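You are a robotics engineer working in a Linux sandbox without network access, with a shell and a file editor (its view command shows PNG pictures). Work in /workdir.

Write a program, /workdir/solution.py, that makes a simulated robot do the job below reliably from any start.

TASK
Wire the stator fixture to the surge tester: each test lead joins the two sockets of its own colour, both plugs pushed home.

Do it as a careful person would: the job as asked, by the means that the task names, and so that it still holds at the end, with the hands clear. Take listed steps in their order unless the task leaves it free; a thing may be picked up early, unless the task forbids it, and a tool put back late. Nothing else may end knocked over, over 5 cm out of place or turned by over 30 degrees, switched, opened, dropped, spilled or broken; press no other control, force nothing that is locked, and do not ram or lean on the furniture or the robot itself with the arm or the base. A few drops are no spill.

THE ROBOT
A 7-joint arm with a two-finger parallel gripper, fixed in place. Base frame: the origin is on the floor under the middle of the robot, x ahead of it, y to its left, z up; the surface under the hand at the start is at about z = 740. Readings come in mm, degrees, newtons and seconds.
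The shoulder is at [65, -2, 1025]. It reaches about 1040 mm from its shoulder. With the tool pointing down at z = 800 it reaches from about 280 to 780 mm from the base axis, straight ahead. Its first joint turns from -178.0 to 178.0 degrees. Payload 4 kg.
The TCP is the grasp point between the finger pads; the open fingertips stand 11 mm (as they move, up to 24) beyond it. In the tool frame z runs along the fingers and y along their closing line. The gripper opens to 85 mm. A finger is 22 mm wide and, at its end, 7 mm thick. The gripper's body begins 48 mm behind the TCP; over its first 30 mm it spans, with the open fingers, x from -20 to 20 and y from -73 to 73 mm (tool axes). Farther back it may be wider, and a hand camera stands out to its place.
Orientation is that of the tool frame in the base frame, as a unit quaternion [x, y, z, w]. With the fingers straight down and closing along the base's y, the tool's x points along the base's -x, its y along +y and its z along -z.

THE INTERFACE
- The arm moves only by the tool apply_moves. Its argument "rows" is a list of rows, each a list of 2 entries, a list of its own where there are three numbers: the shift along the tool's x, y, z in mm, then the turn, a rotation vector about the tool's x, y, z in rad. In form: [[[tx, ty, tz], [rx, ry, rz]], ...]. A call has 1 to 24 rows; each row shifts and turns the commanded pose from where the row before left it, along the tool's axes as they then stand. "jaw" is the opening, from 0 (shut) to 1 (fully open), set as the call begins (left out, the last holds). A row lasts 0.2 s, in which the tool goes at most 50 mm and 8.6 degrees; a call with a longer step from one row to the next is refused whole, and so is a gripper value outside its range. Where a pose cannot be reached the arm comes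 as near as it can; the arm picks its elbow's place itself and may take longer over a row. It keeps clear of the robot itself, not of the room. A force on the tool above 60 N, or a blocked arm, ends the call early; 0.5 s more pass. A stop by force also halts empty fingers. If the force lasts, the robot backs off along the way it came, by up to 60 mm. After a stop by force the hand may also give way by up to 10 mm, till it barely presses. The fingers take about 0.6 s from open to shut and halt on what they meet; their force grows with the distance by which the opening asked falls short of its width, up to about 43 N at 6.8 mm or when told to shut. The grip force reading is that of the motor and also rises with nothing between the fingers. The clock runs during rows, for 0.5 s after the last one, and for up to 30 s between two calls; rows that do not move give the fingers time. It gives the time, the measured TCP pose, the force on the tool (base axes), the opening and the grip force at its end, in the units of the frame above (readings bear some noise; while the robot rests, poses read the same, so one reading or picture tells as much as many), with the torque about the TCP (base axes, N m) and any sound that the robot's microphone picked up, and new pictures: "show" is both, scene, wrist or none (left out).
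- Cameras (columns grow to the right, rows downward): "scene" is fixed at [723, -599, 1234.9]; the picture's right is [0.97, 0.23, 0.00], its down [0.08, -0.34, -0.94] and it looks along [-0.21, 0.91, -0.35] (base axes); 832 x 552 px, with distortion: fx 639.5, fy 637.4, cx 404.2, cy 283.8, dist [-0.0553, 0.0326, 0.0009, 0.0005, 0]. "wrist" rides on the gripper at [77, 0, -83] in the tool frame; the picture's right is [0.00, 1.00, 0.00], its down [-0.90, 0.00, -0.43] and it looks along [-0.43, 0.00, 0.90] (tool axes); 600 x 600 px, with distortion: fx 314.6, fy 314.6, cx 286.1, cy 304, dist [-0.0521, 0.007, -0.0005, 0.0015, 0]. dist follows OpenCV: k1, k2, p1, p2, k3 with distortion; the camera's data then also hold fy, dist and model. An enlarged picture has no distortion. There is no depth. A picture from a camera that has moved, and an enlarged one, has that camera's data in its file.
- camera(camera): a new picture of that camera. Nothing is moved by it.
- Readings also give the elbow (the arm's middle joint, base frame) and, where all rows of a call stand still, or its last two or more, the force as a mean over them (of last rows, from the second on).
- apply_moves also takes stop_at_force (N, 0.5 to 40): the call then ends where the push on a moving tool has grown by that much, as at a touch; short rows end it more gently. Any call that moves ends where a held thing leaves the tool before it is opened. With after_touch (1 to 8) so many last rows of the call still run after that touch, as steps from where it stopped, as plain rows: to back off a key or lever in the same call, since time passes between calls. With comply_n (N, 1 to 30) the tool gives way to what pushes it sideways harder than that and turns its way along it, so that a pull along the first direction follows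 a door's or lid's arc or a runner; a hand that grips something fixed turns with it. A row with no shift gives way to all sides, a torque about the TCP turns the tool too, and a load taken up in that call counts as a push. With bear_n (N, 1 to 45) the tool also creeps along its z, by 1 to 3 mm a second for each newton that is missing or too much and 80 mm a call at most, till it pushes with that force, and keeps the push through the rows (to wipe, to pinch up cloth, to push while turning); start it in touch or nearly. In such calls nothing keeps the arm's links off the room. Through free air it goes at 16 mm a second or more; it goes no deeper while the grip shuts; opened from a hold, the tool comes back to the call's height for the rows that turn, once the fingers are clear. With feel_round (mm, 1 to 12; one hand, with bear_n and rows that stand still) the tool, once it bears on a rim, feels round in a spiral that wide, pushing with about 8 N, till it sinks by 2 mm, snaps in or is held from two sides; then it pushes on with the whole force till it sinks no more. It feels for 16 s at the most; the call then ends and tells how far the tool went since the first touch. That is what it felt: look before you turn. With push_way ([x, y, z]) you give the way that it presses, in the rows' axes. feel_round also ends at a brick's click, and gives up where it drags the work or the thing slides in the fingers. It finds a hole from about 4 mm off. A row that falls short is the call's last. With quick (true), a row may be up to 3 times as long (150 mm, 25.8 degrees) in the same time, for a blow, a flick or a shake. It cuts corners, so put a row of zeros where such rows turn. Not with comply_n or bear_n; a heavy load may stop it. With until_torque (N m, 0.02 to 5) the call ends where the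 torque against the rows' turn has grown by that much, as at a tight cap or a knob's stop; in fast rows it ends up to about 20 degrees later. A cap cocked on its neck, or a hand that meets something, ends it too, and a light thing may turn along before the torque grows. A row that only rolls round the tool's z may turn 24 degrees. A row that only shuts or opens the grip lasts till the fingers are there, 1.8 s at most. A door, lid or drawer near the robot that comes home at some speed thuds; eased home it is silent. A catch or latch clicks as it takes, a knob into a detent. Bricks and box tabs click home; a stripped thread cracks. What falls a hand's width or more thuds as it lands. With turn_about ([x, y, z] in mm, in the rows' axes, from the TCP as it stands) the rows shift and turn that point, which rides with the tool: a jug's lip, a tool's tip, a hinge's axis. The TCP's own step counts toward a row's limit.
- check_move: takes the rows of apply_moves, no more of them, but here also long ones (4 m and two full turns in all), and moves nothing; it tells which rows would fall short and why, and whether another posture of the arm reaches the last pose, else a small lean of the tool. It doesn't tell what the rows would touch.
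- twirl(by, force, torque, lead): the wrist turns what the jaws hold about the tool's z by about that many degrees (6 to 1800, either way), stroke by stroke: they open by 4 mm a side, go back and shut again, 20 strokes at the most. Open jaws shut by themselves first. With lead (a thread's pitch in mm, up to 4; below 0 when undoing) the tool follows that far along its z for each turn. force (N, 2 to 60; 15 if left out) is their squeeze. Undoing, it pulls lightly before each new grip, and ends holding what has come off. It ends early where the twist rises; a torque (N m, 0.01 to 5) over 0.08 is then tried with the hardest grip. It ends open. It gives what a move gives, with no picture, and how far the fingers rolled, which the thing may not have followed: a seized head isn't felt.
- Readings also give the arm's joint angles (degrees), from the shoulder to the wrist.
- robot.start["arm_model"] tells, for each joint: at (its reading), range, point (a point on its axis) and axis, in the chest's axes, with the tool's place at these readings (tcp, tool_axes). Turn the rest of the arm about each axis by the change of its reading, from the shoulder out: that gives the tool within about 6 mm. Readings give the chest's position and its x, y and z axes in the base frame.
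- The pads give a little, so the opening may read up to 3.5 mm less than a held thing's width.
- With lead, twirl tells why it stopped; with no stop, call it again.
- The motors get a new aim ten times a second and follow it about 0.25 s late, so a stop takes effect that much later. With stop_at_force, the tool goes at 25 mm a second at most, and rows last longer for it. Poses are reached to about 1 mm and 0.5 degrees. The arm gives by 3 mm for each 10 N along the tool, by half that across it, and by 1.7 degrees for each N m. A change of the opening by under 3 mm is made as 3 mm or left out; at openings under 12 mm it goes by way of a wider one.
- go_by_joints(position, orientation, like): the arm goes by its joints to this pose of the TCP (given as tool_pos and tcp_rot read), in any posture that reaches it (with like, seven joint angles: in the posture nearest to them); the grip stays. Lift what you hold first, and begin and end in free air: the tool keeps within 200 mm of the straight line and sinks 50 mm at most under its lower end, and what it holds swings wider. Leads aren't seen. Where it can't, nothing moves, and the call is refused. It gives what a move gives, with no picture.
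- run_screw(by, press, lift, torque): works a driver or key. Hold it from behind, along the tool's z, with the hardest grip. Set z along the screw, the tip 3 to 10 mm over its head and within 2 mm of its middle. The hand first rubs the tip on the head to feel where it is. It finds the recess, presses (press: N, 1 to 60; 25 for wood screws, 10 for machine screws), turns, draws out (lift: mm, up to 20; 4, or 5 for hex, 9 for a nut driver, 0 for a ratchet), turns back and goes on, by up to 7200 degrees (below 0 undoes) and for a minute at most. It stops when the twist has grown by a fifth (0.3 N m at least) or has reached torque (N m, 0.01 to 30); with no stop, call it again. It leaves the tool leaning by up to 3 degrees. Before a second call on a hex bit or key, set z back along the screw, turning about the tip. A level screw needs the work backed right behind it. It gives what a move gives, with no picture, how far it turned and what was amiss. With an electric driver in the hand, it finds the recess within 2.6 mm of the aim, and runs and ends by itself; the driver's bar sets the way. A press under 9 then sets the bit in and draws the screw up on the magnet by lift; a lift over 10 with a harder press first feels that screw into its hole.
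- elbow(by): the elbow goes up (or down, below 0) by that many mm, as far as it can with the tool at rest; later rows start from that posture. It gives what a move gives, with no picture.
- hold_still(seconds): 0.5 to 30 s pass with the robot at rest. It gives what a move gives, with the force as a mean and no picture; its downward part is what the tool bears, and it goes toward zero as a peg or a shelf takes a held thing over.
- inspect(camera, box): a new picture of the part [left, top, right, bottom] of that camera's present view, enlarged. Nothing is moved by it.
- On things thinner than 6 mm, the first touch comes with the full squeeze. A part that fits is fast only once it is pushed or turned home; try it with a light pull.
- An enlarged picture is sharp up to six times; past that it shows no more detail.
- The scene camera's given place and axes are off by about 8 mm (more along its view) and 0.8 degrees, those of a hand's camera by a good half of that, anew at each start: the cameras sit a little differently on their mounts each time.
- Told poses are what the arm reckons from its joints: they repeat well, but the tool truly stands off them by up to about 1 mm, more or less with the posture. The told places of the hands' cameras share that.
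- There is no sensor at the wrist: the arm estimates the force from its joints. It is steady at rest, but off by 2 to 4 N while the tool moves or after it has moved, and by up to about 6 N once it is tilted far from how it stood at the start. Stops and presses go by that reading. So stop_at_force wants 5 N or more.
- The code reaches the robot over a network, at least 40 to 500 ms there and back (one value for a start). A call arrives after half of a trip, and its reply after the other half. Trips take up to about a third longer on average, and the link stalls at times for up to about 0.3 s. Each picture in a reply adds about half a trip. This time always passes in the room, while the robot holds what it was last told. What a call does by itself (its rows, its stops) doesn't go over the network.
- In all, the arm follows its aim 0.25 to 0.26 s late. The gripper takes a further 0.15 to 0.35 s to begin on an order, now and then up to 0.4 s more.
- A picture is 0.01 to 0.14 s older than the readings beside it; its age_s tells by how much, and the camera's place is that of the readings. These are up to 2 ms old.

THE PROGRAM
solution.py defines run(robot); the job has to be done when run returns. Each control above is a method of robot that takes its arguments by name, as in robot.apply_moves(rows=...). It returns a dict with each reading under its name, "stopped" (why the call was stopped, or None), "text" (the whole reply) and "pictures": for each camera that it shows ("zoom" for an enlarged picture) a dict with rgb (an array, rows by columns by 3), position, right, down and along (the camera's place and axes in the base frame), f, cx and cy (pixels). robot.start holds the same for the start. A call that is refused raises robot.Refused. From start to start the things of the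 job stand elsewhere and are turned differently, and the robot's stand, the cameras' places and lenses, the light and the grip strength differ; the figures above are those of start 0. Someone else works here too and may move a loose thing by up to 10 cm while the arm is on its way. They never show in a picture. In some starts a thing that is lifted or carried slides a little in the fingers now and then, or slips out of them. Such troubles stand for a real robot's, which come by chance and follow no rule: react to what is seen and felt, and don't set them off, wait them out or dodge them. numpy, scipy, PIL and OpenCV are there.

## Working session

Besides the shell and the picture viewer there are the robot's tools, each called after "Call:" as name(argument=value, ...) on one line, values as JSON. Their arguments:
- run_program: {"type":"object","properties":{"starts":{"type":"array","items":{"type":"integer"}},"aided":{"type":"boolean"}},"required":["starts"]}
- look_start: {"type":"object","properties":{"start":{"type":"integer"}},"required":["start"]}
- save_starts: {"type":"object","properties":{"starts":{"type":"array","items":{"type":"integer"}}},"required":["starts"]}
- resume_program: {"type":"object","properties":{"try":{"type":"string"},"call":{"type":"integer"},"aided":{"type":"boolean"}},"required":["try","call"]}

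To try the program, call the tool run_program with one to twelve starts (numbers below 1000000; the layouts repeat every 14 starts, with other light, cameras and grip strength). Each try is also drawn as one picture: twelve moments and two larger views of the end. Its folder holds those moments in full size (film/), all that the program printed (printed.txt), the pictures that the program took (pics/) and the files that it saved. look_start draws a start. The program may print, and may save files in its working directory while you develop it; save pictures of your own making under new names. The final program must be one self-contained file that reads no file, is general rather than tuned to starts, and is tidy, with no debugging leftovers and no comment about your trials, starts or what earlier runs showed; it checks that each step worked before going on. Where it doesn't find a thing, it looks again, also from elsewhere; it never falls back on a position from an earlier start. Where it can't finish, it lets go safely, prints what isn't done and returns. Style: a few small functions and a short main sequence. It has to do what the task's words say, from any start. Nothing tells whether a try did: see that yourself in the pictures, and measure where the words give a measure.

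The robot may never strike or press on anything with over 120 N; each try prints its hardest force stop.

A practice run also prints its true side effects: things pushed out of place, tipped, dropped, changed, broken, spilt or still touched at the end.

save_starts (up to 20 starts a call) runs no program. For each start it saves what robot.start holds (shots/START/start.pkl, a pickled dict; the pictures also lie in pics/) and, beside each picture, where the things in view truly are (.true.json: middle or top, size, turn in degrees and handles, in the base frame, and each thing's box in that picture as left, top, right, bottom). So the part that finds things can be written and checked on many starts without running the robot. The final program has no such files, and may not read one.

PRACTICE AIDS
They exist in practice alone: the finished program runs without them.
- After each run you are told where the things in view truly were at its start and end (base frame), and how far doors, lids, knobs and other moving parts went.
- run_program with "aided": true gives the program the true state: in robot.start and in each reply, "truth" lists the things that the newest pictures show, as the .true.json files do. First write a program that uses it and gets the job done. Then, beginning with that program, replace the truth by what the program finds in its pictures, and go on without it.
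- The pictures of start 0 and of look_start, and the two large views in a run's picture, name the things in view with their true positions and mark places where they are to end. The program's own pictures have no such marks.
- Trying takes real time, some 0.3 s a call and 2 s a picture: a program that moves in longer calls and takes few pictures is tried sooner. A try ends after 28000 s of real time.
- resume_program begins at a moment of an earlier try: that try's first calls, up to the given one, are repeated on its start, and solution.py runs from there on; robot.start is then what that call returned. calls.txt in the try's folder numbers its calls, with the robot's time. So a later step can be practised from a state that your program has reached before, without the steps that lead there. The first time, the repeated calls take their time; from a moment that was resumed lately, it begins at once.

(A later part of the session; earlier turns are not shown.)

```bash
cd /workdir; wc -l src/*.py; cat dev/build.sh; cat /tmp/extra.py; cat src/c_arm.py
```

```text
  183 src/a_geom.py
  140 src/b_find.py
  161 src/c_arm.py
  486 src/d_job.py
  970 total
#!/bin/bash
# build.sh [clean | extra.py]
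cd /workdir
cat src/*.py > solution.py
[ "$1" = clean ] && exit
echo "TRACE = [n for n in 'survey look_over choose pick carry line_up push_home tow put_down unplug lay_out_again spot_beside measure_hold'.split() if n in globals()]" >> solution.py
cat dev/hooks.py >> solution.py
[ -n "$1" ] && cat $1 >> solution.py
python -m py_compile solution.py

def _run0(robot):
    robot.start = dict(robot.start); robot.start.setdefault('arm_model', {'at': [13.1, 7.94, 35.95, 86.37, -4.65, 87.22, -157.21], 'range': [[-175.0, 175.0], [-126.0, 126.0], [-175.0, 175.0], [2.0, 145.0], [-175.0, 175.0], [-117.0, 117.0], [-175.0, 175.0]], 'point': [[60.0, 0.0, -128.4], [61.2, -5.2, 0.0], [91.0, -4.9, 208.4], [121.7, 7.6, 416.2], [316.0, -67.3, 405.5], [413.6, -108.1, 400.3], [413.6, -108.0, 232.9]], 'axis': [[0.0, 0.0, 1.0], [-0.2266, 0.974, 0.0], [-0.1345, -0.0313, -0.9904], [0.3828, 0.9203, -0.0811], [-0.9207, 0.3873, 0.0488], [0.3878, 0.9218, -0.0002], [0.0003, 0.0001, 1.0]], 'slides': [False, False, False, False, False, False, False], 'tcp': [413.6, -108.0, 90.8], 'tool_axes': [[-1.0, 0.0004, 0.0003], [0.0004, 1.0, -0.0001], [-0.0003, -0.0001, -1.0]]}); robot.start.setdefault('chest position', [0.0, 0.0, 1024.8])
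    arm = Arm(robot); arm.mount = Pose([6.789069026197432, -1.9560309994796545, 0.27996596698486204], Rotation.from_quat([-0.0027306624880773455, -0.0008103049148977782, 0.0008264148871619687, 0.9999956019537063]))
    arm.reply = robot.hold_still(seconds=0.5); arm.look()
    bench = Bench({('red', 'yellow', 'blue', 'black', 'green'): Pose([486.5126177790516, 371.46612912723737, 784.9989707766135], Rotation.from_quat([1.4653445249480589e-05, -2.2374507883652313e-05, 0.3857292370465459, 0.9226120284128901])), ('blue', 'red', 'yellow', 'green', 'black'): Pose([681.6606300559846, 226.00389826678156, 783.2346832212132], Rotation.from_quat([5.762505588575597e-06, -1.4982877369389219e-05, 0.31945035391939475, 0.9476030134624311]))}); bench.done = {(('red', 'yellow', 'blue', 'black', 'green'), 'red')} or set()
    experiment(arm, bench)
def push2(arm, socket, held, rest, gain, limit=22):
    rec = []
    for _ in range(24):
        place = (socket.inv() * arm.tool * held).place
        push = socket.turn.inv().apply(rest - arm.force)
        snapped = 'snap' in str(arm.reply.get('heard'))
        rec.append('%.1f/%.1f:%.0f,%.0f,%.0f' % (place[0], place[2], *push))
        if snapped or push[0] > limit or place[0] > 4: break
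        aside = 0.7 * place if (place[0] < -14.5 or not gain) else 0.2 * place + gain * push
        arm.move(between(arm.tool, socket * pose(*place) * held.inv(), 0.7).shifted(socket.turn.apply([2, -aside[1], -aside[2]])))
    arm.move(arm.tool.shifted(socket.turn.apply([-0.4 * max(0, push[0]), 0, 0])))
    note('TRACE', ' '.join(rec))
    return snapped, max((r.split(':')[1] for r in rec), key=lambda r: float(r.split(',')[0]))
def experiment(arm, bench):
    panel = [p for p in bench.panels if p[0] == 'blue'][0]; held = GRIP.inv(); carry(arm, bench, 'red', panel, held)
    for dz, dp in [(0, 0), (-0.7, 0), (0.7, 0), (0, 2), (0, -2)]:
        for gain in (0, 0.2, 0.35):
            hole, held = line_up(arm, bench, 'red', panel, held)
            aim = hole * pose(x=-14, z=dz) * pose(pitch=dp) * pose(x=14)
            arm.settle(aim * pose(x=-17) * held.inv(), 0.3)
            ok, peak = push2(arm, aim, held, arm.force, gain); txt = '%s %s' % (ok, peak)
            for again in range(3):
                arm.set_gap(OPEN_GAP); depth = 0 if ok else min(0, (hole.inv() * arm.tool * held).place[0])
                held = GRIP.inv(); arm.reach(hole * pose(x=depth) * GRIP); arm.settle(hole * pose(x=depth) * GRIP, 0.4); rest = arm.force; arm.set_gap(0)
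                if ok: break
                ok, peak = push2(arm, hole, held, rest, 0.3); txt += ' | regrip %s %s' % (ok, peak)
            note('RESULT', dz, dp, gain, txt)
            pull_out(arm, hole, held)


# ---------------------------------------------------------------- the arm

# The tool on a plug: leaning forward, with the camera behind; the steeper grip reaches nearer to the robot.
GRIP, STEEP_GRIP = (pose(-15, 0, -1, pitch=180 - tilt) * pose(z=-24) for tilt in (25, 15))
SWINGS = np.radians(np.r_[-80:0:10, 10:90:10])
MAST = np.array([-60.0, 170.0])


class Setback(Exception):
    """A step did not work out; the plug is to be tried afresh."""


def rows_between(start, goal, step):
    change = start.inv() * goal
    turn = change.turn.as_rotvec()
    count = int(max(1, np.ceil(np.linalg.norm(change.place) / step), np.ceil(np.linalg.norm(turn) / 0.14)))
    return [[Rotation.from_rotvec(-turn * i / count).apply(change.place / count).tolist(), (turn / count).tolist()]
            for i in range(count)]


class Arm:
    """The robot's controls, its latest readings and a model of its joints."""

    def __init__(self, robot):
        self.robot, self.reply, self.mount = robot, robot.start, pose()
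        self.troubles = (Setback, robot.Refused)
        model = robot.start['arm_model']
        points = np.array(model['point'] + [model['tcp']]) + robot.start['chest position']
        self.shoulder = np.r_[points[0, :2], points[1, 2]]
        self.links = np.linalg.norm(np.diff(points[1::2], axis=0), axis=1)
        self.limits = np.array(model['range'])

    @property
    def tool(self):
        return tool_pose(self.reply)

    @property
    def force(self):
        return np.array(self.reply['contact_force'])

    def move(self, *goals, step=45, gap=None, **options):
        """Goes straight from goal to goal; tells whether it got through without a stop."""
        rows = sum((rows_between(a, b, step) for a, b in zip((self.tool,) + goals, goals)), [])
        if gap is not None:
            options['jaw'] = gap / 85
        for first in range(0, len(rows), 24):
            self.reply = self.robot.apply_moves(rows=rows[first:first + 24], **options)
            if self.reply['stopped']:
                return False
        return True

    def reach(self, *goals, **options):
        if not self.move(*goals, **options) or np.linalg.norm(self.tool.place - goals[-1].place) > 8:
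            raise Setback('the arm was held up')

    def settle(self, goal, within):
        for _ in range(3):
            miss = goal.inv() * self.tool
            if np.linalg.norm(miss.place) < within and miss.turn.magnitude() < within / 50:
                break
            self.reach(goal)

    def set_gap(self, gap):
        self.reply = self.robot.apply_moves(rows=[[[0, 0, 0], [0, 0, 0]]], jaw=gap / 85)
        return self.reply['finger_gap']

    def view(self, picture, tool, bench=None):
        view = View(picture, tool * self.mount * tool.inv(), bench)
        view.finger_row = view.project(tool.apply(np.array([11.0, 0, 22])))[1]
        return view

    def look(self):
        self.latest = self.view(self.robot.camera(camera='wrist')['pictures']['wrist'], self.tool)
        self.lens = self.tool.inv() * self.latest.camera
        return self.latest

    def look_closely(self, point, half):
        """An enlarged view of what lies round a point, half mm to each side."""
        x, y, z = (self.tool * self.lens).inv().apply(point)
        half = min(299, half / z * self.latest.focal[0])
        middle = np.clip(np.array([x, y]) / z * self.latest.focal + self.latest.centre, half, 599 - half)
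        reply = self.robot.inspect(camera='wrist', box=np.r_[middle - half, middle + half].astype(int).tolist())
        return self.view(reply['pictures']['zoom'], self.tool, self.latest.bench)

    def postures(self, tool):
        """Joint angles, elbow places and room to the limits at a pose, by wrist flip and elbow swing."""
        upper, fore, hand = self.links
        line = tool.apply(np.array([0, 0, -hand])) - self.shoulder
        span = np.linalg.norm(line)
        ahead = min(upper, (upper ** 2 - fore ** 2 + span ** 2) / (2 * span))
        left = np.cross([0, 0, 1], line) / np.linalg.norm(line[:2])
        out = np.outer(np.cos(SWINGS), np.cross(line / span, left)) + np.outer(np.sin(SWINGS), left)
        elbows = ahead * line / span + np.sqrt(upper ** 2 - ahead ** 2) * out
        turn, angles = Rotation.identity(), []
        for link in (elbows, line - elbows):
            x, y, z = turn.inv().apply(link).T
            angles += [np.arctan2(y, x), np.arctan2(np.hypot(x, y), z)]
            turn = turn * Rotation.from_euler('ZY', np.transpose(angles[-2:]))
        wrist = (turn.inv() * tool.turn * pose(yaw=180).turn).as_euler('ZYZ')
        joints = np.degrees(np.c_[np.transpose(angles), wrist]) * [1, 1, -1, 1, -1, 1, -1]
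        joints = np.stack([joints, wrap(joints * [1, 1, 1, 1, 1, -1, 1] + [0, 0, 0, 0, 180, 0, 180])])
        room = np.minimum(joints - self.limits[:, 0], self.limits[:, 1] - joints).min(2)
        off_mast = np.linalg.norm((self.shoulder + elbows)[:, :2] - MAST, axis=1)
        room = np.minimum(room, np.minimum((off_mast - 130) / 3, joints[..., 3] - 15))
        return joints, self.shoulder + elbows, room

    def posture(self):
        """The present wrist flip and elbow swing."""
        elbows = self.postures(self.tool)[1]
        return int(self.reply['joint angles'][5] < 0), np.linalg.norm(elbows - self.reply['elbow'], axis=1).argmin()

    def plan(self, *goals):
        """The posture that suits a path best, as (merit, room to the limits, flip, swing)."""
        joints, _, room = map(np.array, zip(*(self.postures(tool) for tool in along(goals, 5))))
        unbroken = np.abs(np.diff(joints, axis=0)).max((0, 3), initial=0) < 120
        room = np.where(unbroken, room.min(0), -90)
        flip, swing = self.posture()
        kept = (np.arange(2)[:, None] == flip) & (SWINGS * SWINGS[swing] > 0)
        merit = np.minimum(room, 22) + 11 * kept - 2 * np.abs(SWINGS - SWINGS[swing])
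        best = np.unravel_index(merit.argmax(), merit.shape)
        return merit[best], room[best], *best

    def stance(self, bearing, radius, z):
        """A tool pose that looks outward from the shoulder."""
        return pose(*self.shoulder[:2], z, yaw=bearing) * pose(x=radius) * (GRIP if radius > 420 else STEEP_GRIP)

    def travel(self, *goals):
        """Takes the empty hand, from up high, to the first goal in a posture that suits them all."""
        _, room, flip, swing = self.plan(*goals)
        if room < 0:
            raise Setback('out of reach')
        now = self.posture()
        if now[0] != flip or SWINGS[now[1]] * SWINGS[swing] < 0 or not self.can_follow(goals[0]):
            self.change_posture(goals[0], flip, swing)
        self.reach(goals[0])
        if abs(self.posture()[1] - swing) > 1:
            self.reply = self.robot.elbow(by=float(self.postures(self.tool)[1][swing, 2] - self.reply['elbow'][2]))

    def can_follow(self, *goals):
        rows = [[(a.inv() * b).place.tolist(), (a.inv() * b).turn.as_rotvec().tolist()]
                for a, b in zip((self.tool,) + goals, goals)]
        return not self.robot.check_move(rows=rows).get('would fall short')

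    def change_posture(self, goal, flip, swing):
        """Turns the wrist or the elbow over, high above the bench and near to the goal."""
        self.move(self.tool.shifted([0, 0, max(0, 1010 - self.tool.place[2])]))
        x, y, _ = goal.place - self.shoulder
        places = [self.stance(np.degrees(np.arctan2(y, x)) - aside, radius, 1000).place
                  for aside in (0, 15) for radius in (450, 520)]
        options = [Pose(place, pose(yaw=yaw).turn * goal.turn) for place in places for yaw in (0, -25, 25)]
        for tool in sorted(options, key=lambda tool: -min(20, self.postures(tool)[2][flip, swing]))[:5]:
            try:
                self.reply = self.robot.go_by_joints(position=tool.place.tolist(), orientation=tool.turn.as_quat().tolist(),
                                                     like=self.postures(tool)[0][flip, swing].tolist())
            except self.robot.Refused:
                continue
            if not self.reply['stopped']:
                return
        raise Setback('no way to the posture wanted')
```

```bash
cd /workdir; sed -n 1,420p src/d_job.py
```

```text
# ---------------------------------------------------------------- what is known of the bench

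UP = np.array([0, 0, 1.0])
PLUG_Z = BENCH_Z + PLUG_RADIUS
HOVER, LIFT, HANG = 190 * UP, 70 * UP, 440 * UP
OPEN_GAP = 18
GUARD = 12
CLEAR = 12
# Corners of the hand's bulk in the tool's axes: fingers, linkages, body, camera and the box opposite it.
HAND = np.array([(x, side * y, z) for side in (-1, 1) for x, y, z in [
    (-11, 16, 22), (11, 16, 22), (-14, 41, -25), (14, 41, -25), (-11, 53, -45), (11, 53, -45), (-9, 65, -66),
    (9, 65, -66), (-30, 43, -80), (30, 43, -80), (0, 50, -110), (96, 25, -80), (96, 25, -110), (76, 45, -136),
    (-57, 17, -76), (-57, 17, -116)]], float)
LOADED_HAND = np.vstack([HAND, GRIP.inv().apply(PIN_LENGTH * np.eye(3)[:1])])


class Bench:
    """The panels, the loose plugs, the sockets that are done and the places that were tried."""

    def __init__(self, panels):
        self.panels = panels
        self.loose = {colour: [] for colour in COLOURS}
        self.done, self.tried = set(), []

    def socket(self, panel, colour):
        return self.panels[panel] * pose(y=SOCKET_Y[panel.index(colour)])

    def open_panels(self, colour):
        return [panel for panel in self.panels if (panel, colour) not in self.done]

    def front(self):
        """Axes between the two panels."""
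        return between(*self.panels.values(), 0.5)

    def room(self, tools, body=HAND, but=None):
        """How far a body keeps from the two boxes and the plugs in them, at these poses."""
        points = np.vstack([tool.apply(body) for tool in tools])
        boxes = [(placed, [110, 0, 27], [110, 108, 75]) for placed in self.panels.values()]
        boxes += [(self.socket(*key), [-20, 0, -25], [20, 12, 32]) for key in self.done if key != but]
        return min((np.abs(placed.inv().apply(points) - middle) - half).max(1).min() for placed, middle, half in boxes)

    def way_in(self, panel, colour, grip):
        """The tool's poses above, before and at a socket, rolled as far as the hand needs for room."""
        ways = {roll: [self.socket(panel, colour) * pose(roll=roll) * pose(x, 0, z) * grip for x, z in [(-40, 65), (-40, 0), (0, 0)]]
                for roll in range(-24, 25, 8)}
        return ways[max(ways, key=lambda roll: min(5, self.room(along(ways[roll], 4), but=(panel, colour))) - abs(roll) / 24)]

    def worth_a_try(self, placed):
        return sum(distance(placed, other) < 8 for other in self.tried) < 2

    def note_panel(self, view, panel):
        """Measures a panel anew, wherever it stands in the view; tells whether it was seen."""
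        placed, agreement = fit_panel(view, self.panels[panel], panel)
        if agreement < 3.3:
            rows = [row[1:] for row in find_panels(view, self.panels[panel].place, 220) if row[0] == panel]
            placed, agreement = max(rows + [(placed, agreement)], key=lambda row: row[1])
        if agreement > 2.6:
            self.panels[panel] = placed
        return agreement > 2.6

    def note_plugs(self, view, colour, centre):
        """Brings the list of a colour's loose plugs up to date from a view; gives those in it."""
        seated = [view.project(self.socket(*key).apply(MIDDLE)) for key in self.done if key[1] == colour]
        found = [plug for plug in find_plugs(view, colour, np.r_[centre[:2], PLUG_Z], 280)
                 if all(np.abs(placed.inv().apply(plug.apply(MIDDLE))[:2] - [110, 0]).max() > 108 for placed in self.panels.values())
                 and all(np.linalg.norm(view.project(plug.apply(MIDDLE)) - pixel) > 15 for pixel in seated)]
        found = found[:len(self.open_panels(colour))]
        unseen = [plug for plug in self.loose[colour]
                  if not view.shows(plug.apply(MIDDLE)) and all(distance(plug, other) > 20 for other in found)]
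        self.loose[colour] = (found + unseen)[:len(self.open_panels(colour))]
        return found


# ---------------------------------------------------------------- looking

def hover(arm, place, height=PLUG_Z + HOVER[2]):
    """Takes the hand camera over a place, as near as the arm gets, and gives its view."""
    x, y, _ = place - arm.shoulder
    tool = arm.stance(np.degrees(np.arctan2(y, x)), np.clip(np.hypot(x, y) - 20, 360, 700), height)
    options = [Pose(tool.place, pose(yaw=yaw).turn * tool.turn) for yaw in (0, -20, 20, -40, 40)]
    arm.travel(max(options, key=lambda option: arm.plan(option)[0]))
    return arm.look()


def survey(arm):
    """Calibrates the hand camera and finds both panels."""
    shots, rows = [(arm.reply['pictures']['wrist'], arm.tool)], []
    for bearing in (25, -15, 50, -45, 5, 75, -75, 105, -105, 35, -30):
        try:
            shots.append((hover(arm, arm.stance(bearing, 495, 0).place, 1020).picture, arm.tool))
        except arm.troubles:
            continue
        mount = mount_error([View(picture, tool.inv()) for picture, tool in shots], arm.reply['finger_gap'])
        if mount is None:
            continue
        arm.mount = mount
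        rows += find_panels(arm.view(*shots[-1]), np.r_[arm.tool.place[:2], BENCH_Z + SOCKET_HEIGHT], 500)
        best = peaks(np.array([row[2] for row in rows]), [row[1].place for row in rows], 4.1, 150)[:2]
        if len({rows[i][0] for i in best}) == 2:
            return Bench(dict(rows[i][:2] for i in best))
    return None


def look_over(arm, bench, place):
    """Notes the panels and the loose plugs round a place; gives the plugs in view by colour."""
    view = hover(arm, place)
    for panel, placed in bench.panels.items():
        if view.shows(placed.place):
            bench.note_panel(view, panel)
    return {colour: bench.note_plugs(view, colour, place) for colour in COLOURS if bench.open_panels(colour)}


def search_places(bench):
    return [bench.front().apply(np.array([x, y, 0.0])) for x, y in
            [(-140, 280), (-140, 0), (-140, -280), (-140, -500), (-280, -200), (-280, 200), (-140, 450)]]


# ---------------------------------------------------------------- choosing and taking a plug

def carry_path(bench, start, goal):
    """The tool's poses from start round the boxes to goal; None without a way."""
    front = bench.front()
    for lane in (np.inf, -80, -120, -160, -200):
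        turns = [tool.shifted(front.turn.apply([min(0, lane - front.inv().apply(tool.place)[0]), 0, 0])) for tool in (start, goal)]
        path = [start, *turns, goal]
        if bench.room(along(path, 24), LOADED_HAND) > min(15, bench.room([start, goal], LOADED_HAND) - 2):
            return path
    return None


def route(bench, colour, plug, panel, grip, back):
    """The tool's poses from above a plug, by way of a place behind it, to its socket; None without room."""
    way_in, behind = bench.way_in(panel, colour, grip), plug * pose(x=-back) * grip
    path = carry_path(bench, behind.shifted(LIFT), way_in[0])
    if path and bench.room([plug * grip, behind]) > 4 and bench.room(way_in) > 0:
        return [(plug * grip).shifted(HOVER), plug * grip, behind, *path, way_in[-1]]
    return None


def way_down(view, colour, plug):
    """How far behind its grip the fingers can come down astride a plug; None if nowhere."""
    return next((back for back in range(0, 50, 4) if clutter(view, colour, plug, -29 - back, -1 - back) < CLEAR), None)


def choose(arm, bench, colour, plugs):
    """The plug to take next, its panel, the grip and the route; None if no plug can be taken."""
    options = []
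    for plug, panel in product(filter(bench.worth_a_try, plugs), bench.open_panels(colour)):
        back = way_down(arm.latest, colour, plug)
        covered = back != 0 or clutter(arm.latest, colour, plug, -29, 30) > CLEAR
        for grip in (GRIP, STEEP_GRIP) * (back is not None):
            poses = route(bench, colour, plug, panel, grip, back + 30 * covered)
            merit, room, _, _ = arm.plan(*poses) if poses else (0, 0, 0, 0)
            if room > 3:
                options.append((merit - 0.1 * distance(plug, poses[-1]) - 20 * covered, plug, panel, grip, poses))
                break
    return max(options, key=lambda option: option[0])[1:] if options else None


def find_choice(arm, bench, colour):
    """Looks at the known plugs of a colour, then for missing ones, till one can be taken."""
    known = [plug.place for plug in sorted(bench.loose[colour], key=lambda plug: distance(plug, bench.front()))]
    for count, place in enumerate(known + search_places(bench)):
        if count >= len(known) and len(bench.loose[colour]) == len(bench.open_panels(colour)):
            break
        with suppress(Setback):
            if choice := choose(arm, bench, colour, look_over(arm, bench, place)[colour]):
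                return choice
    return None


def check_hold(arm):
    if abs(arm.reply['finger_gap'] - 2 * PLUG_RADIUS) > 1.5:
        raise Setback('the fingers do not hold the barrel')


def take(arm, plug, grip, back=0, slant=0):
    """Comes down astride a plug, slides up to its barrel and grips it; gives its pose in the tool's axes."""
    way = [plug * pose(-back - slant * z, 0, z) * grip for z in (45, 12, 0)]
    arm.reach(*way[:2], step=25, gap=OPEN_GAP)
    arm.settle(way[1], 0.7)
    arm.move(way[2], plug * grip, step=4, stop_at_force=10)
    held = arm.tool.inv() * plug
    arm.set_gap(0)
    check_hold(arm)
    return held


def pick(arm, bench, colour, plug, grip):
    """Has a close look at a loose plug and takes it, from behind where another lead is in the way."""
    bench.tried.append(plug)
    arm.reach((plug * grip).shifted(55 * UP), gap=OPEN_GAP)
    view = arm.look_closely(plug.apply(1.5 * MIDDLE), 55)
    found = [each for each in find_plugs(view, colour, plug.apply(MIDDLE), 60) if distance(each, plug) < 15]
    plug, shares = fit_plug(view, colour, (found + [plug])[0], [3, 3, 0.3, 0.01, 0.5, 5])
    back = way_down(view, colour, plug)
    if shares[0] < 0.4 or back is None:
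        raise Setback('the plug does not lie as it was seen')
    covered = back > 0 or clutter(view, colour, plug, -29, 30) > CLEAR
    note('cover', back, covered)
    held = take(arm, plug, grip, back, covered)
    if covered:
        arm.move(*(plug * pose(-back - x, 0, z) * grip for x, z in [(25, 3), (55, 40)]), stop_at_force=GUARD)
    return held


def put_down(arm, bench):
    """Lowers what the fingers hold to the bench, well before the boxes."""
    for out in range(0, 200, 20):
        spot = arm.tool.shifted(bench.front().turn.apply([-out, 0, 0]))
        drop = (BENCH_Z + 3 - spot.apply(HAND)[:, 2].min()) * UP
        if bench.room([spot.shifted(drop)], LOADED_HAND) > 30:
            break
    arm.move(spot, stop_at_force=GUARD)
    arm.move(arm.tool.shifted(min(drop[2], 0) * UP), stop_at_force=8)


@contextmanager
def handling(arm, bench):
    """Ends a step with the fingers open and the hand up; after a setback, what they hold is put down first."""
    try:
        yield
    except arm.troubles:
        if 1.5 < arm.reply['finger_gap'] < OPEN_GAP - 1:
            put_down(arm, bench)
        raise
    finally:
        arm.set_gap(OPEN_GAP)
        back = -25 * arm.tool.turn.apply([0, 0, 1]) * [1, 1, 0]
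        rise = max(0, PLUG_Z + HOVER[2] + GRIP.place[2] - arm.tool.place[2])
        arm.move(arm.tool.shifted(back + min(rise, 40) * UP), arm.tool.shifted(2 * back + rise * UP), step=30)


# ---------------------------------------------------------------- plugging in

def carry(arm, bench, colour, panel, held):
    """Brings the held plug above and before its socket, which is measured anew."""
    for _ in range(3):
        lifted = arm.tool.shifted(max(0, PLUG_Z + LIFT[2] - (arm.tool * held).place[2]) * UP)
        path = carry_path(bench, lifted, bench.way_in(panel, colour, held.inv())[0])
        if not path:
            break
        arm.reach(*path, stop_at_force=GUARD)
        check_hold(arm)
        before = bench.panels[panel]
        if not bench.note_panel(arm.look(), panel):
            break
        if distance(before, bench.panels[panel]) < 12:
            return
    raise Setback('the panel is not where it was seen')


def measure_hold(view, colour, tool, held):
    """The held plug's pose from a close view, also after it has slid in the fingers."""
    centred, fits = tool * Pose(held.place * [1, 0, 1], held.turn), []
    for x, pitch in product((0, -5, 5), (0, -10, 10)):
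        guess = centred * pose(*MIDDLE) * pose(x=x, pitch=pitch) * pose(*-MIDDLE)
        fits.append(fit_plug(view, colour, guess, [2, 0.5, 1.5, 0.01, 3, 0.7], (4, 2, 1, 0.5)))
        if fits[-1][1].sum() > 1.0:
            break
    plug, shares = max(fits, key=lambda each: each[1].sum())
    if shares.sum() < 0.5:
        raise Setback('the plug is not seen in the fingers')
    return tool.inv() * plug


def line_up(arm, bench, colour, panel, held):
    """Sets the pin before the hole; gives the hole's pose and the plug's in the tool's axes."""
    _, before, home = bench.way_in(panel, colour, held.inv())
    socket = home * held
    arm.reach(before, step=20, stop_at_force=GUARD)
    check_hold(arm)
    view = arm.look_closely((arm.tool * held).apply(MIDDLE), 24)
    held = measure_hold(view, colour, arm.tool, held)
    hole, shares = fit(view, [(HOLE, -view.level.mean(2))], socket, np.array([0.05, 1, 1, 0.01, 0.01, 0.01]), (2, 1, 0.5))
    hole = hole if shares[0] > 0.6 else socket
    if bench.room([hole * held.inv()]) < -3:
        raise Setback('the plug has slid too far in the fingers')
    goal = hole * pose(x=-PIN_LENGTH - 3) * held.inv()
    arm.reach(goal, step=10, stop_at_force=GUARD)
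    arm.settle(goal, 0.4)
    return hole, held


def push_home(arm, socket, held):
    """Pushes the plug along the socket's axis; tells whether it snapped in."""
    rest = arm.force
    for _ in range(24):
        depth = (socket.inv() * arm.tool * held).place[0]
        push = socket.turn.inv().apply(rest - arm.force)[0]
        note('push', (socket.inv() * arm.tool * held), socket.turn.inv().apply(rest - arm.force), arm.reply.get('heard'), arm.reply['finger_gap'])
        snapped = 'snap' in str(arm.reply.get('heard'))
        if snapped or push > 30 or depth > 3 or (depth < -10 and push > 14):
            break
        arm.move(between(arm.tool, socket * pose(x=depth) * held.inv(), 0.7).shifted(socket.turn.apply([2, 0, 0])))
    arm.move(arm.tool.shifted(socket.turn.apply([-0.3 * max(0, push), 0, 0])))
    return snapped


def pull_out(arm, socket, held):
    arm.reach(socket * pose(x=-24) * held.inv(), step=3, stop_at_force=38)
    note('pulled', arm.force, arm.tool)
    check_hold(arm)


def insert(arm, bench, colour, panel, held):
    """Plugs in, lining up afresh each time that the plug does not snap home."""
    for _ in range(3):
        hole, held = line_up(arm, bench, colour, panel, held)
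        if push_home(arm, hole, held):
            bench.done.add((panel, colour))
            return
        pull_out(arm, hole, held)
    raise Setback('the plug did not go home')


def unplug(arm, bench, colour, panel, *then, out=0):
    """Takes a plug out of its socket, in a posture that suits the poses then; gives its pose in the tool's axes."""
    above, _, home = bench.way_in(panel, colour, GRIP)
    arm.travel(above.shifted(LIFT), home, above, *then)
    arm.reach(above, gap=OPEN_GAP)
    bench.note_panel(arm.look(), panel)
    socket = bench.way_in(panel, colour, GRIP)[-1] * GRIP.inv()
    held = take(arm, socket * pose(x=-out), GRIP)
    bench.done.discard((panel, colour))
    pull_out(arm, socket, held)
    return held


# ---------------------------------------------------------------- freeing a plug that lies badly

def bare_spots(arm, bench, view, colour, centre):
    """Poses near centre in which a plug would lie free and within reach, as (merit, pose), the best first."""
    spots = []
    for shift in patch(range(-120, 121, 20), range(-120, 121, 20)):
        spot = centre.shifted(shift)
        if 440 < np.linalg.norm((spot.place - arm.shoulder)[:2]) < 760 and bench.room([spot], patch((-30, 30), (0,))) > 60:
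            area = spot.apply(patch(range(-70, 41, 4), range(-40, 41, 4)))
            tries = sum(distance(spot, other) < 30 for other in bench.tried)
            spots.append((view.share('bench', area) + view.share(colour, area) - distance(spot, centre) / 1500 - tries / 20, spot))
    return sorted(spots, key=lambda spot: -spot[0])


def spot_beside(arm, bench, colour):
    """A bare place beside the wiring, the panel next to it and the tool's poses that lay a hanging plug there."""
    options = []
    for panel, placed in bench.panels.items():
        side = np.sign(bench.front().inv().apply(placed.place)[1])
        centre = placed * pose(-130, 170 * side, PLUG_RADIUS - SOCKET_HEIGHT)
        with suppress(Setback):
            for merit, spot in bare_spots(arm, bench, hover(arm, centre.place), colour, centre)[:12:3]:
                stroke = [spot.shifted(HANG) * pose(x=90) * GRIP, spot.shifted(0.55 * HANG) * pose(x=-20) * GRIP]
                if arm.plan(*stroke, bench.way_in(panel, colour, GRIP)[0])[1] > 3:
                    options.append((merit - distance(spot, bench.socket(panel, colour)) / 3000, spot, panel, stroke))
    if not options:
        raise Setback('no bare place for the lead')
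    return max(options, key=lambda option: option[0])[1:]


def lay_out_again(arm, bench, colour):
    """Unplugs a half-wired lead, lifts it clear of the others, lays its free end beside them and plugs in again."""
    spot, panel, stroke = spot_beside(arm, bench, colour)
    seat = next(each for each in bench.panels if (each, colour) in bench.done)
    bench.tried.append(spot)
    with handling(arm, bench):
        held = unplug(arm, bench, colour, seat, *stroke, bench.way_in(panel, colour, GRIP)[0])
        out = arm.tool.shifted(bench.panels[seat].turn.apply([-60, 0, 40]))
        arm.reach(out, out.shifted(HOVER), stroke[0], stop_at_force=GUARD)
        SNAP(arm)
        bench.loose[colour] = [spot]
        arm.reach(stroke[1], stop_at_force=GUARD)
        SNAP(arm)
        carry(arm, bench, colour, panel, held)
        SNAP(arm)
        insert(arm, bench, colour, panel, held)


def cable_grips(bench, view, colour, plug):
    """Free places on the cable near a plug, headed for the plug, the nearest first."""
    root = plug * pose(x=-52, z=-3)
    grips = [grip * pose(yaw=180 * ((grip.inv() * plug).place[0] < 0)) for grip in find_cable(view, colour, root.place, 150)]
    return sorted(filter(bench.worth_a_try, grips), key=lambda grip: distance(grip, root) + abs(wrap(grip.heading - plug.heading)) / 3)


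def tow(arm, bench, colour, plug):
    """Draws a plug by its cable to a bare place."""
    view = hover(arm, plug.apply(3 * MIDDLE))
    for grip in cable_grips(bench, view, colour, plug)[:12]:
        heading = grip.heading + np.clip(wrap(bench.front().heading - grip.heading), -100, 100)
        spots = [spot for _, spot in bare_spots(arm, bench, view, colour, pose(*grip.place, yaw=heading)) if distance(spot, plug) > 40]
        for spot, pitch, yaw in product(spots[:9:4], (180, 160, 200), (0, 180)):
            hand = pose(pitch=pitch) * pose(z=-25, yaw=yaw)
            path = [(grip * hand).shifted(HOVER), grip * hand, grip * pose(-20, 0, 10) * hand, grip * pose(-20, 0, 60) * hand,
                    spot * pose(-20, 0, 60) * hand, spot * pose(-50, 0, 4) * hand]
            if bench.room(along(path, 6)) > 5 and arm.plan(*path)[1] > 3:
                bench.tried.append(grip)
                arm.travel(*path)
                with handling(arm, bench):
                    arm.reach(path[1].shifted(20 * UP), gap=OPEN_GAP)
                    arm.move(path[1].shifted(-2 * UP), step=4, stop_at_force=8)
                    arm.set_gap(0)
                    note('towing', grip, spot, pitch, yaw, arm.tool, arm.reply['finger_gap'], arm.force)
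                    arm.reach(*path[2:], stop_at_force=GUARD)
                return
    raise Setback('no part of the lead can be taken')


# ---------------------------------------------------------------- the job

def connect(arm, bench, colour):
    """Takes one plug of a colour to a socket of that colour, or frees one if none can be taken."""
    if choice := find_choice(arm, bench, colour):
        plug, panel, grip, poses = choice
        arm.travel(*poses)
        with handling(arm, bench):
            held = pick(arm, bench, colour, plug, grip)
            carry(arm, bench, colour, panel, held)
            insert(arm, bench, colour, panel, held)
```

```bash
cd /workdir; sed -n '421,$p' src/d_job.py
```

```text
        bench.loose[colour].remove(plug)
    elif len(bench.open_panels(colour)) == 1:
        lay_out_again(arm, bench, colour)
    else:
        tow(arm, bench, colour, (bench.loose[colour] + [bench.front() * pose(-100, 0, PLUG_RADIUS - SOCKET_HEIGHT)])[0])


def inspect_work(arm, bench):
    """Looks which sockets hold a plug, and plugs in again any plug that stands out."""
    for panel in bench.panels:
        for x, y in [(-70, 0), (-130, 70), (-130, -70)]:
            look_over(arm, bench, bench.panels[panel].apply(np.array([x, y, 0.0])))
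            view = arm.look_closely(bench.panels[panel].place, 125)
            if bench.note_panel(view, panel):
                break
        else:
            raise Setback('a panel is out of sight')
        outs = {colour: stand_out(view, colour, bench.socket(panel, colour)) for colour in panel}
        note('seats', panel, outs, [key[1] for key in bench.done if key[0] == panel])
        bench.done = {key for key in bench.done if key[0] != panel} | {(panel, colour) for colour in panel if outs[colour] is not None}
        for colour, out in outs.items():
            if out is not None and out > 0.4:
                with handling(arm, bench):
                    insert(arm, bench, colour, panel, unplug(arm, bench, colour, panel, out=out + 2))


def next_colour(bench, attempts):
    """A half-wired lead first, then from the middle outward; a lead that keeps failing waits its turn."""
    def rank(colour):
        nearest = min([distance(plug, bench.front()) for plug in bench.loose[colour]], default=np.inf)
        return attempts[colour] // 8, len(bench.open_panels(colour)), nearest

    return min((colour for colour in COLOURS if bench.open_panels(colour) and attempts[colour] < 16), key=rank, default=None)


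def wire(arm, bench):
    attempts, in_doubt = dict.fromkeys(COLOURS, 0), False
    for place in search_places(bench)[:3]:
        with suppress(*arm.troubles):
            look_over(arm, bench, place)
    for _ in range(45):
        try:
            if in_doubt or next_colour(bench, attempts) is None:
                in_doubt = False
                inspect_work(arm, bench)
            colour = next_colour(bench, attempts)
            if colour is None:
                return
            attempts[colour] += 1
            in_doubt = True
            connect(arm, bench, colour)
            in_doubt = False
        except arm.troubles as trouble:
            print(f'Trying again: {trouble}.')


def run(robot):
    arm = Arm(robot)
    bench = survey(arm)
    if bench is None:
        print('Nothing is wired: the two socket panels were not found.')
        return
    wire(arm, bench)
    for colour in COLOURS:
        if bench.open_panels(colour):
            print(f'Not done: the {colour} lead is not plugged in at both ends.')
```

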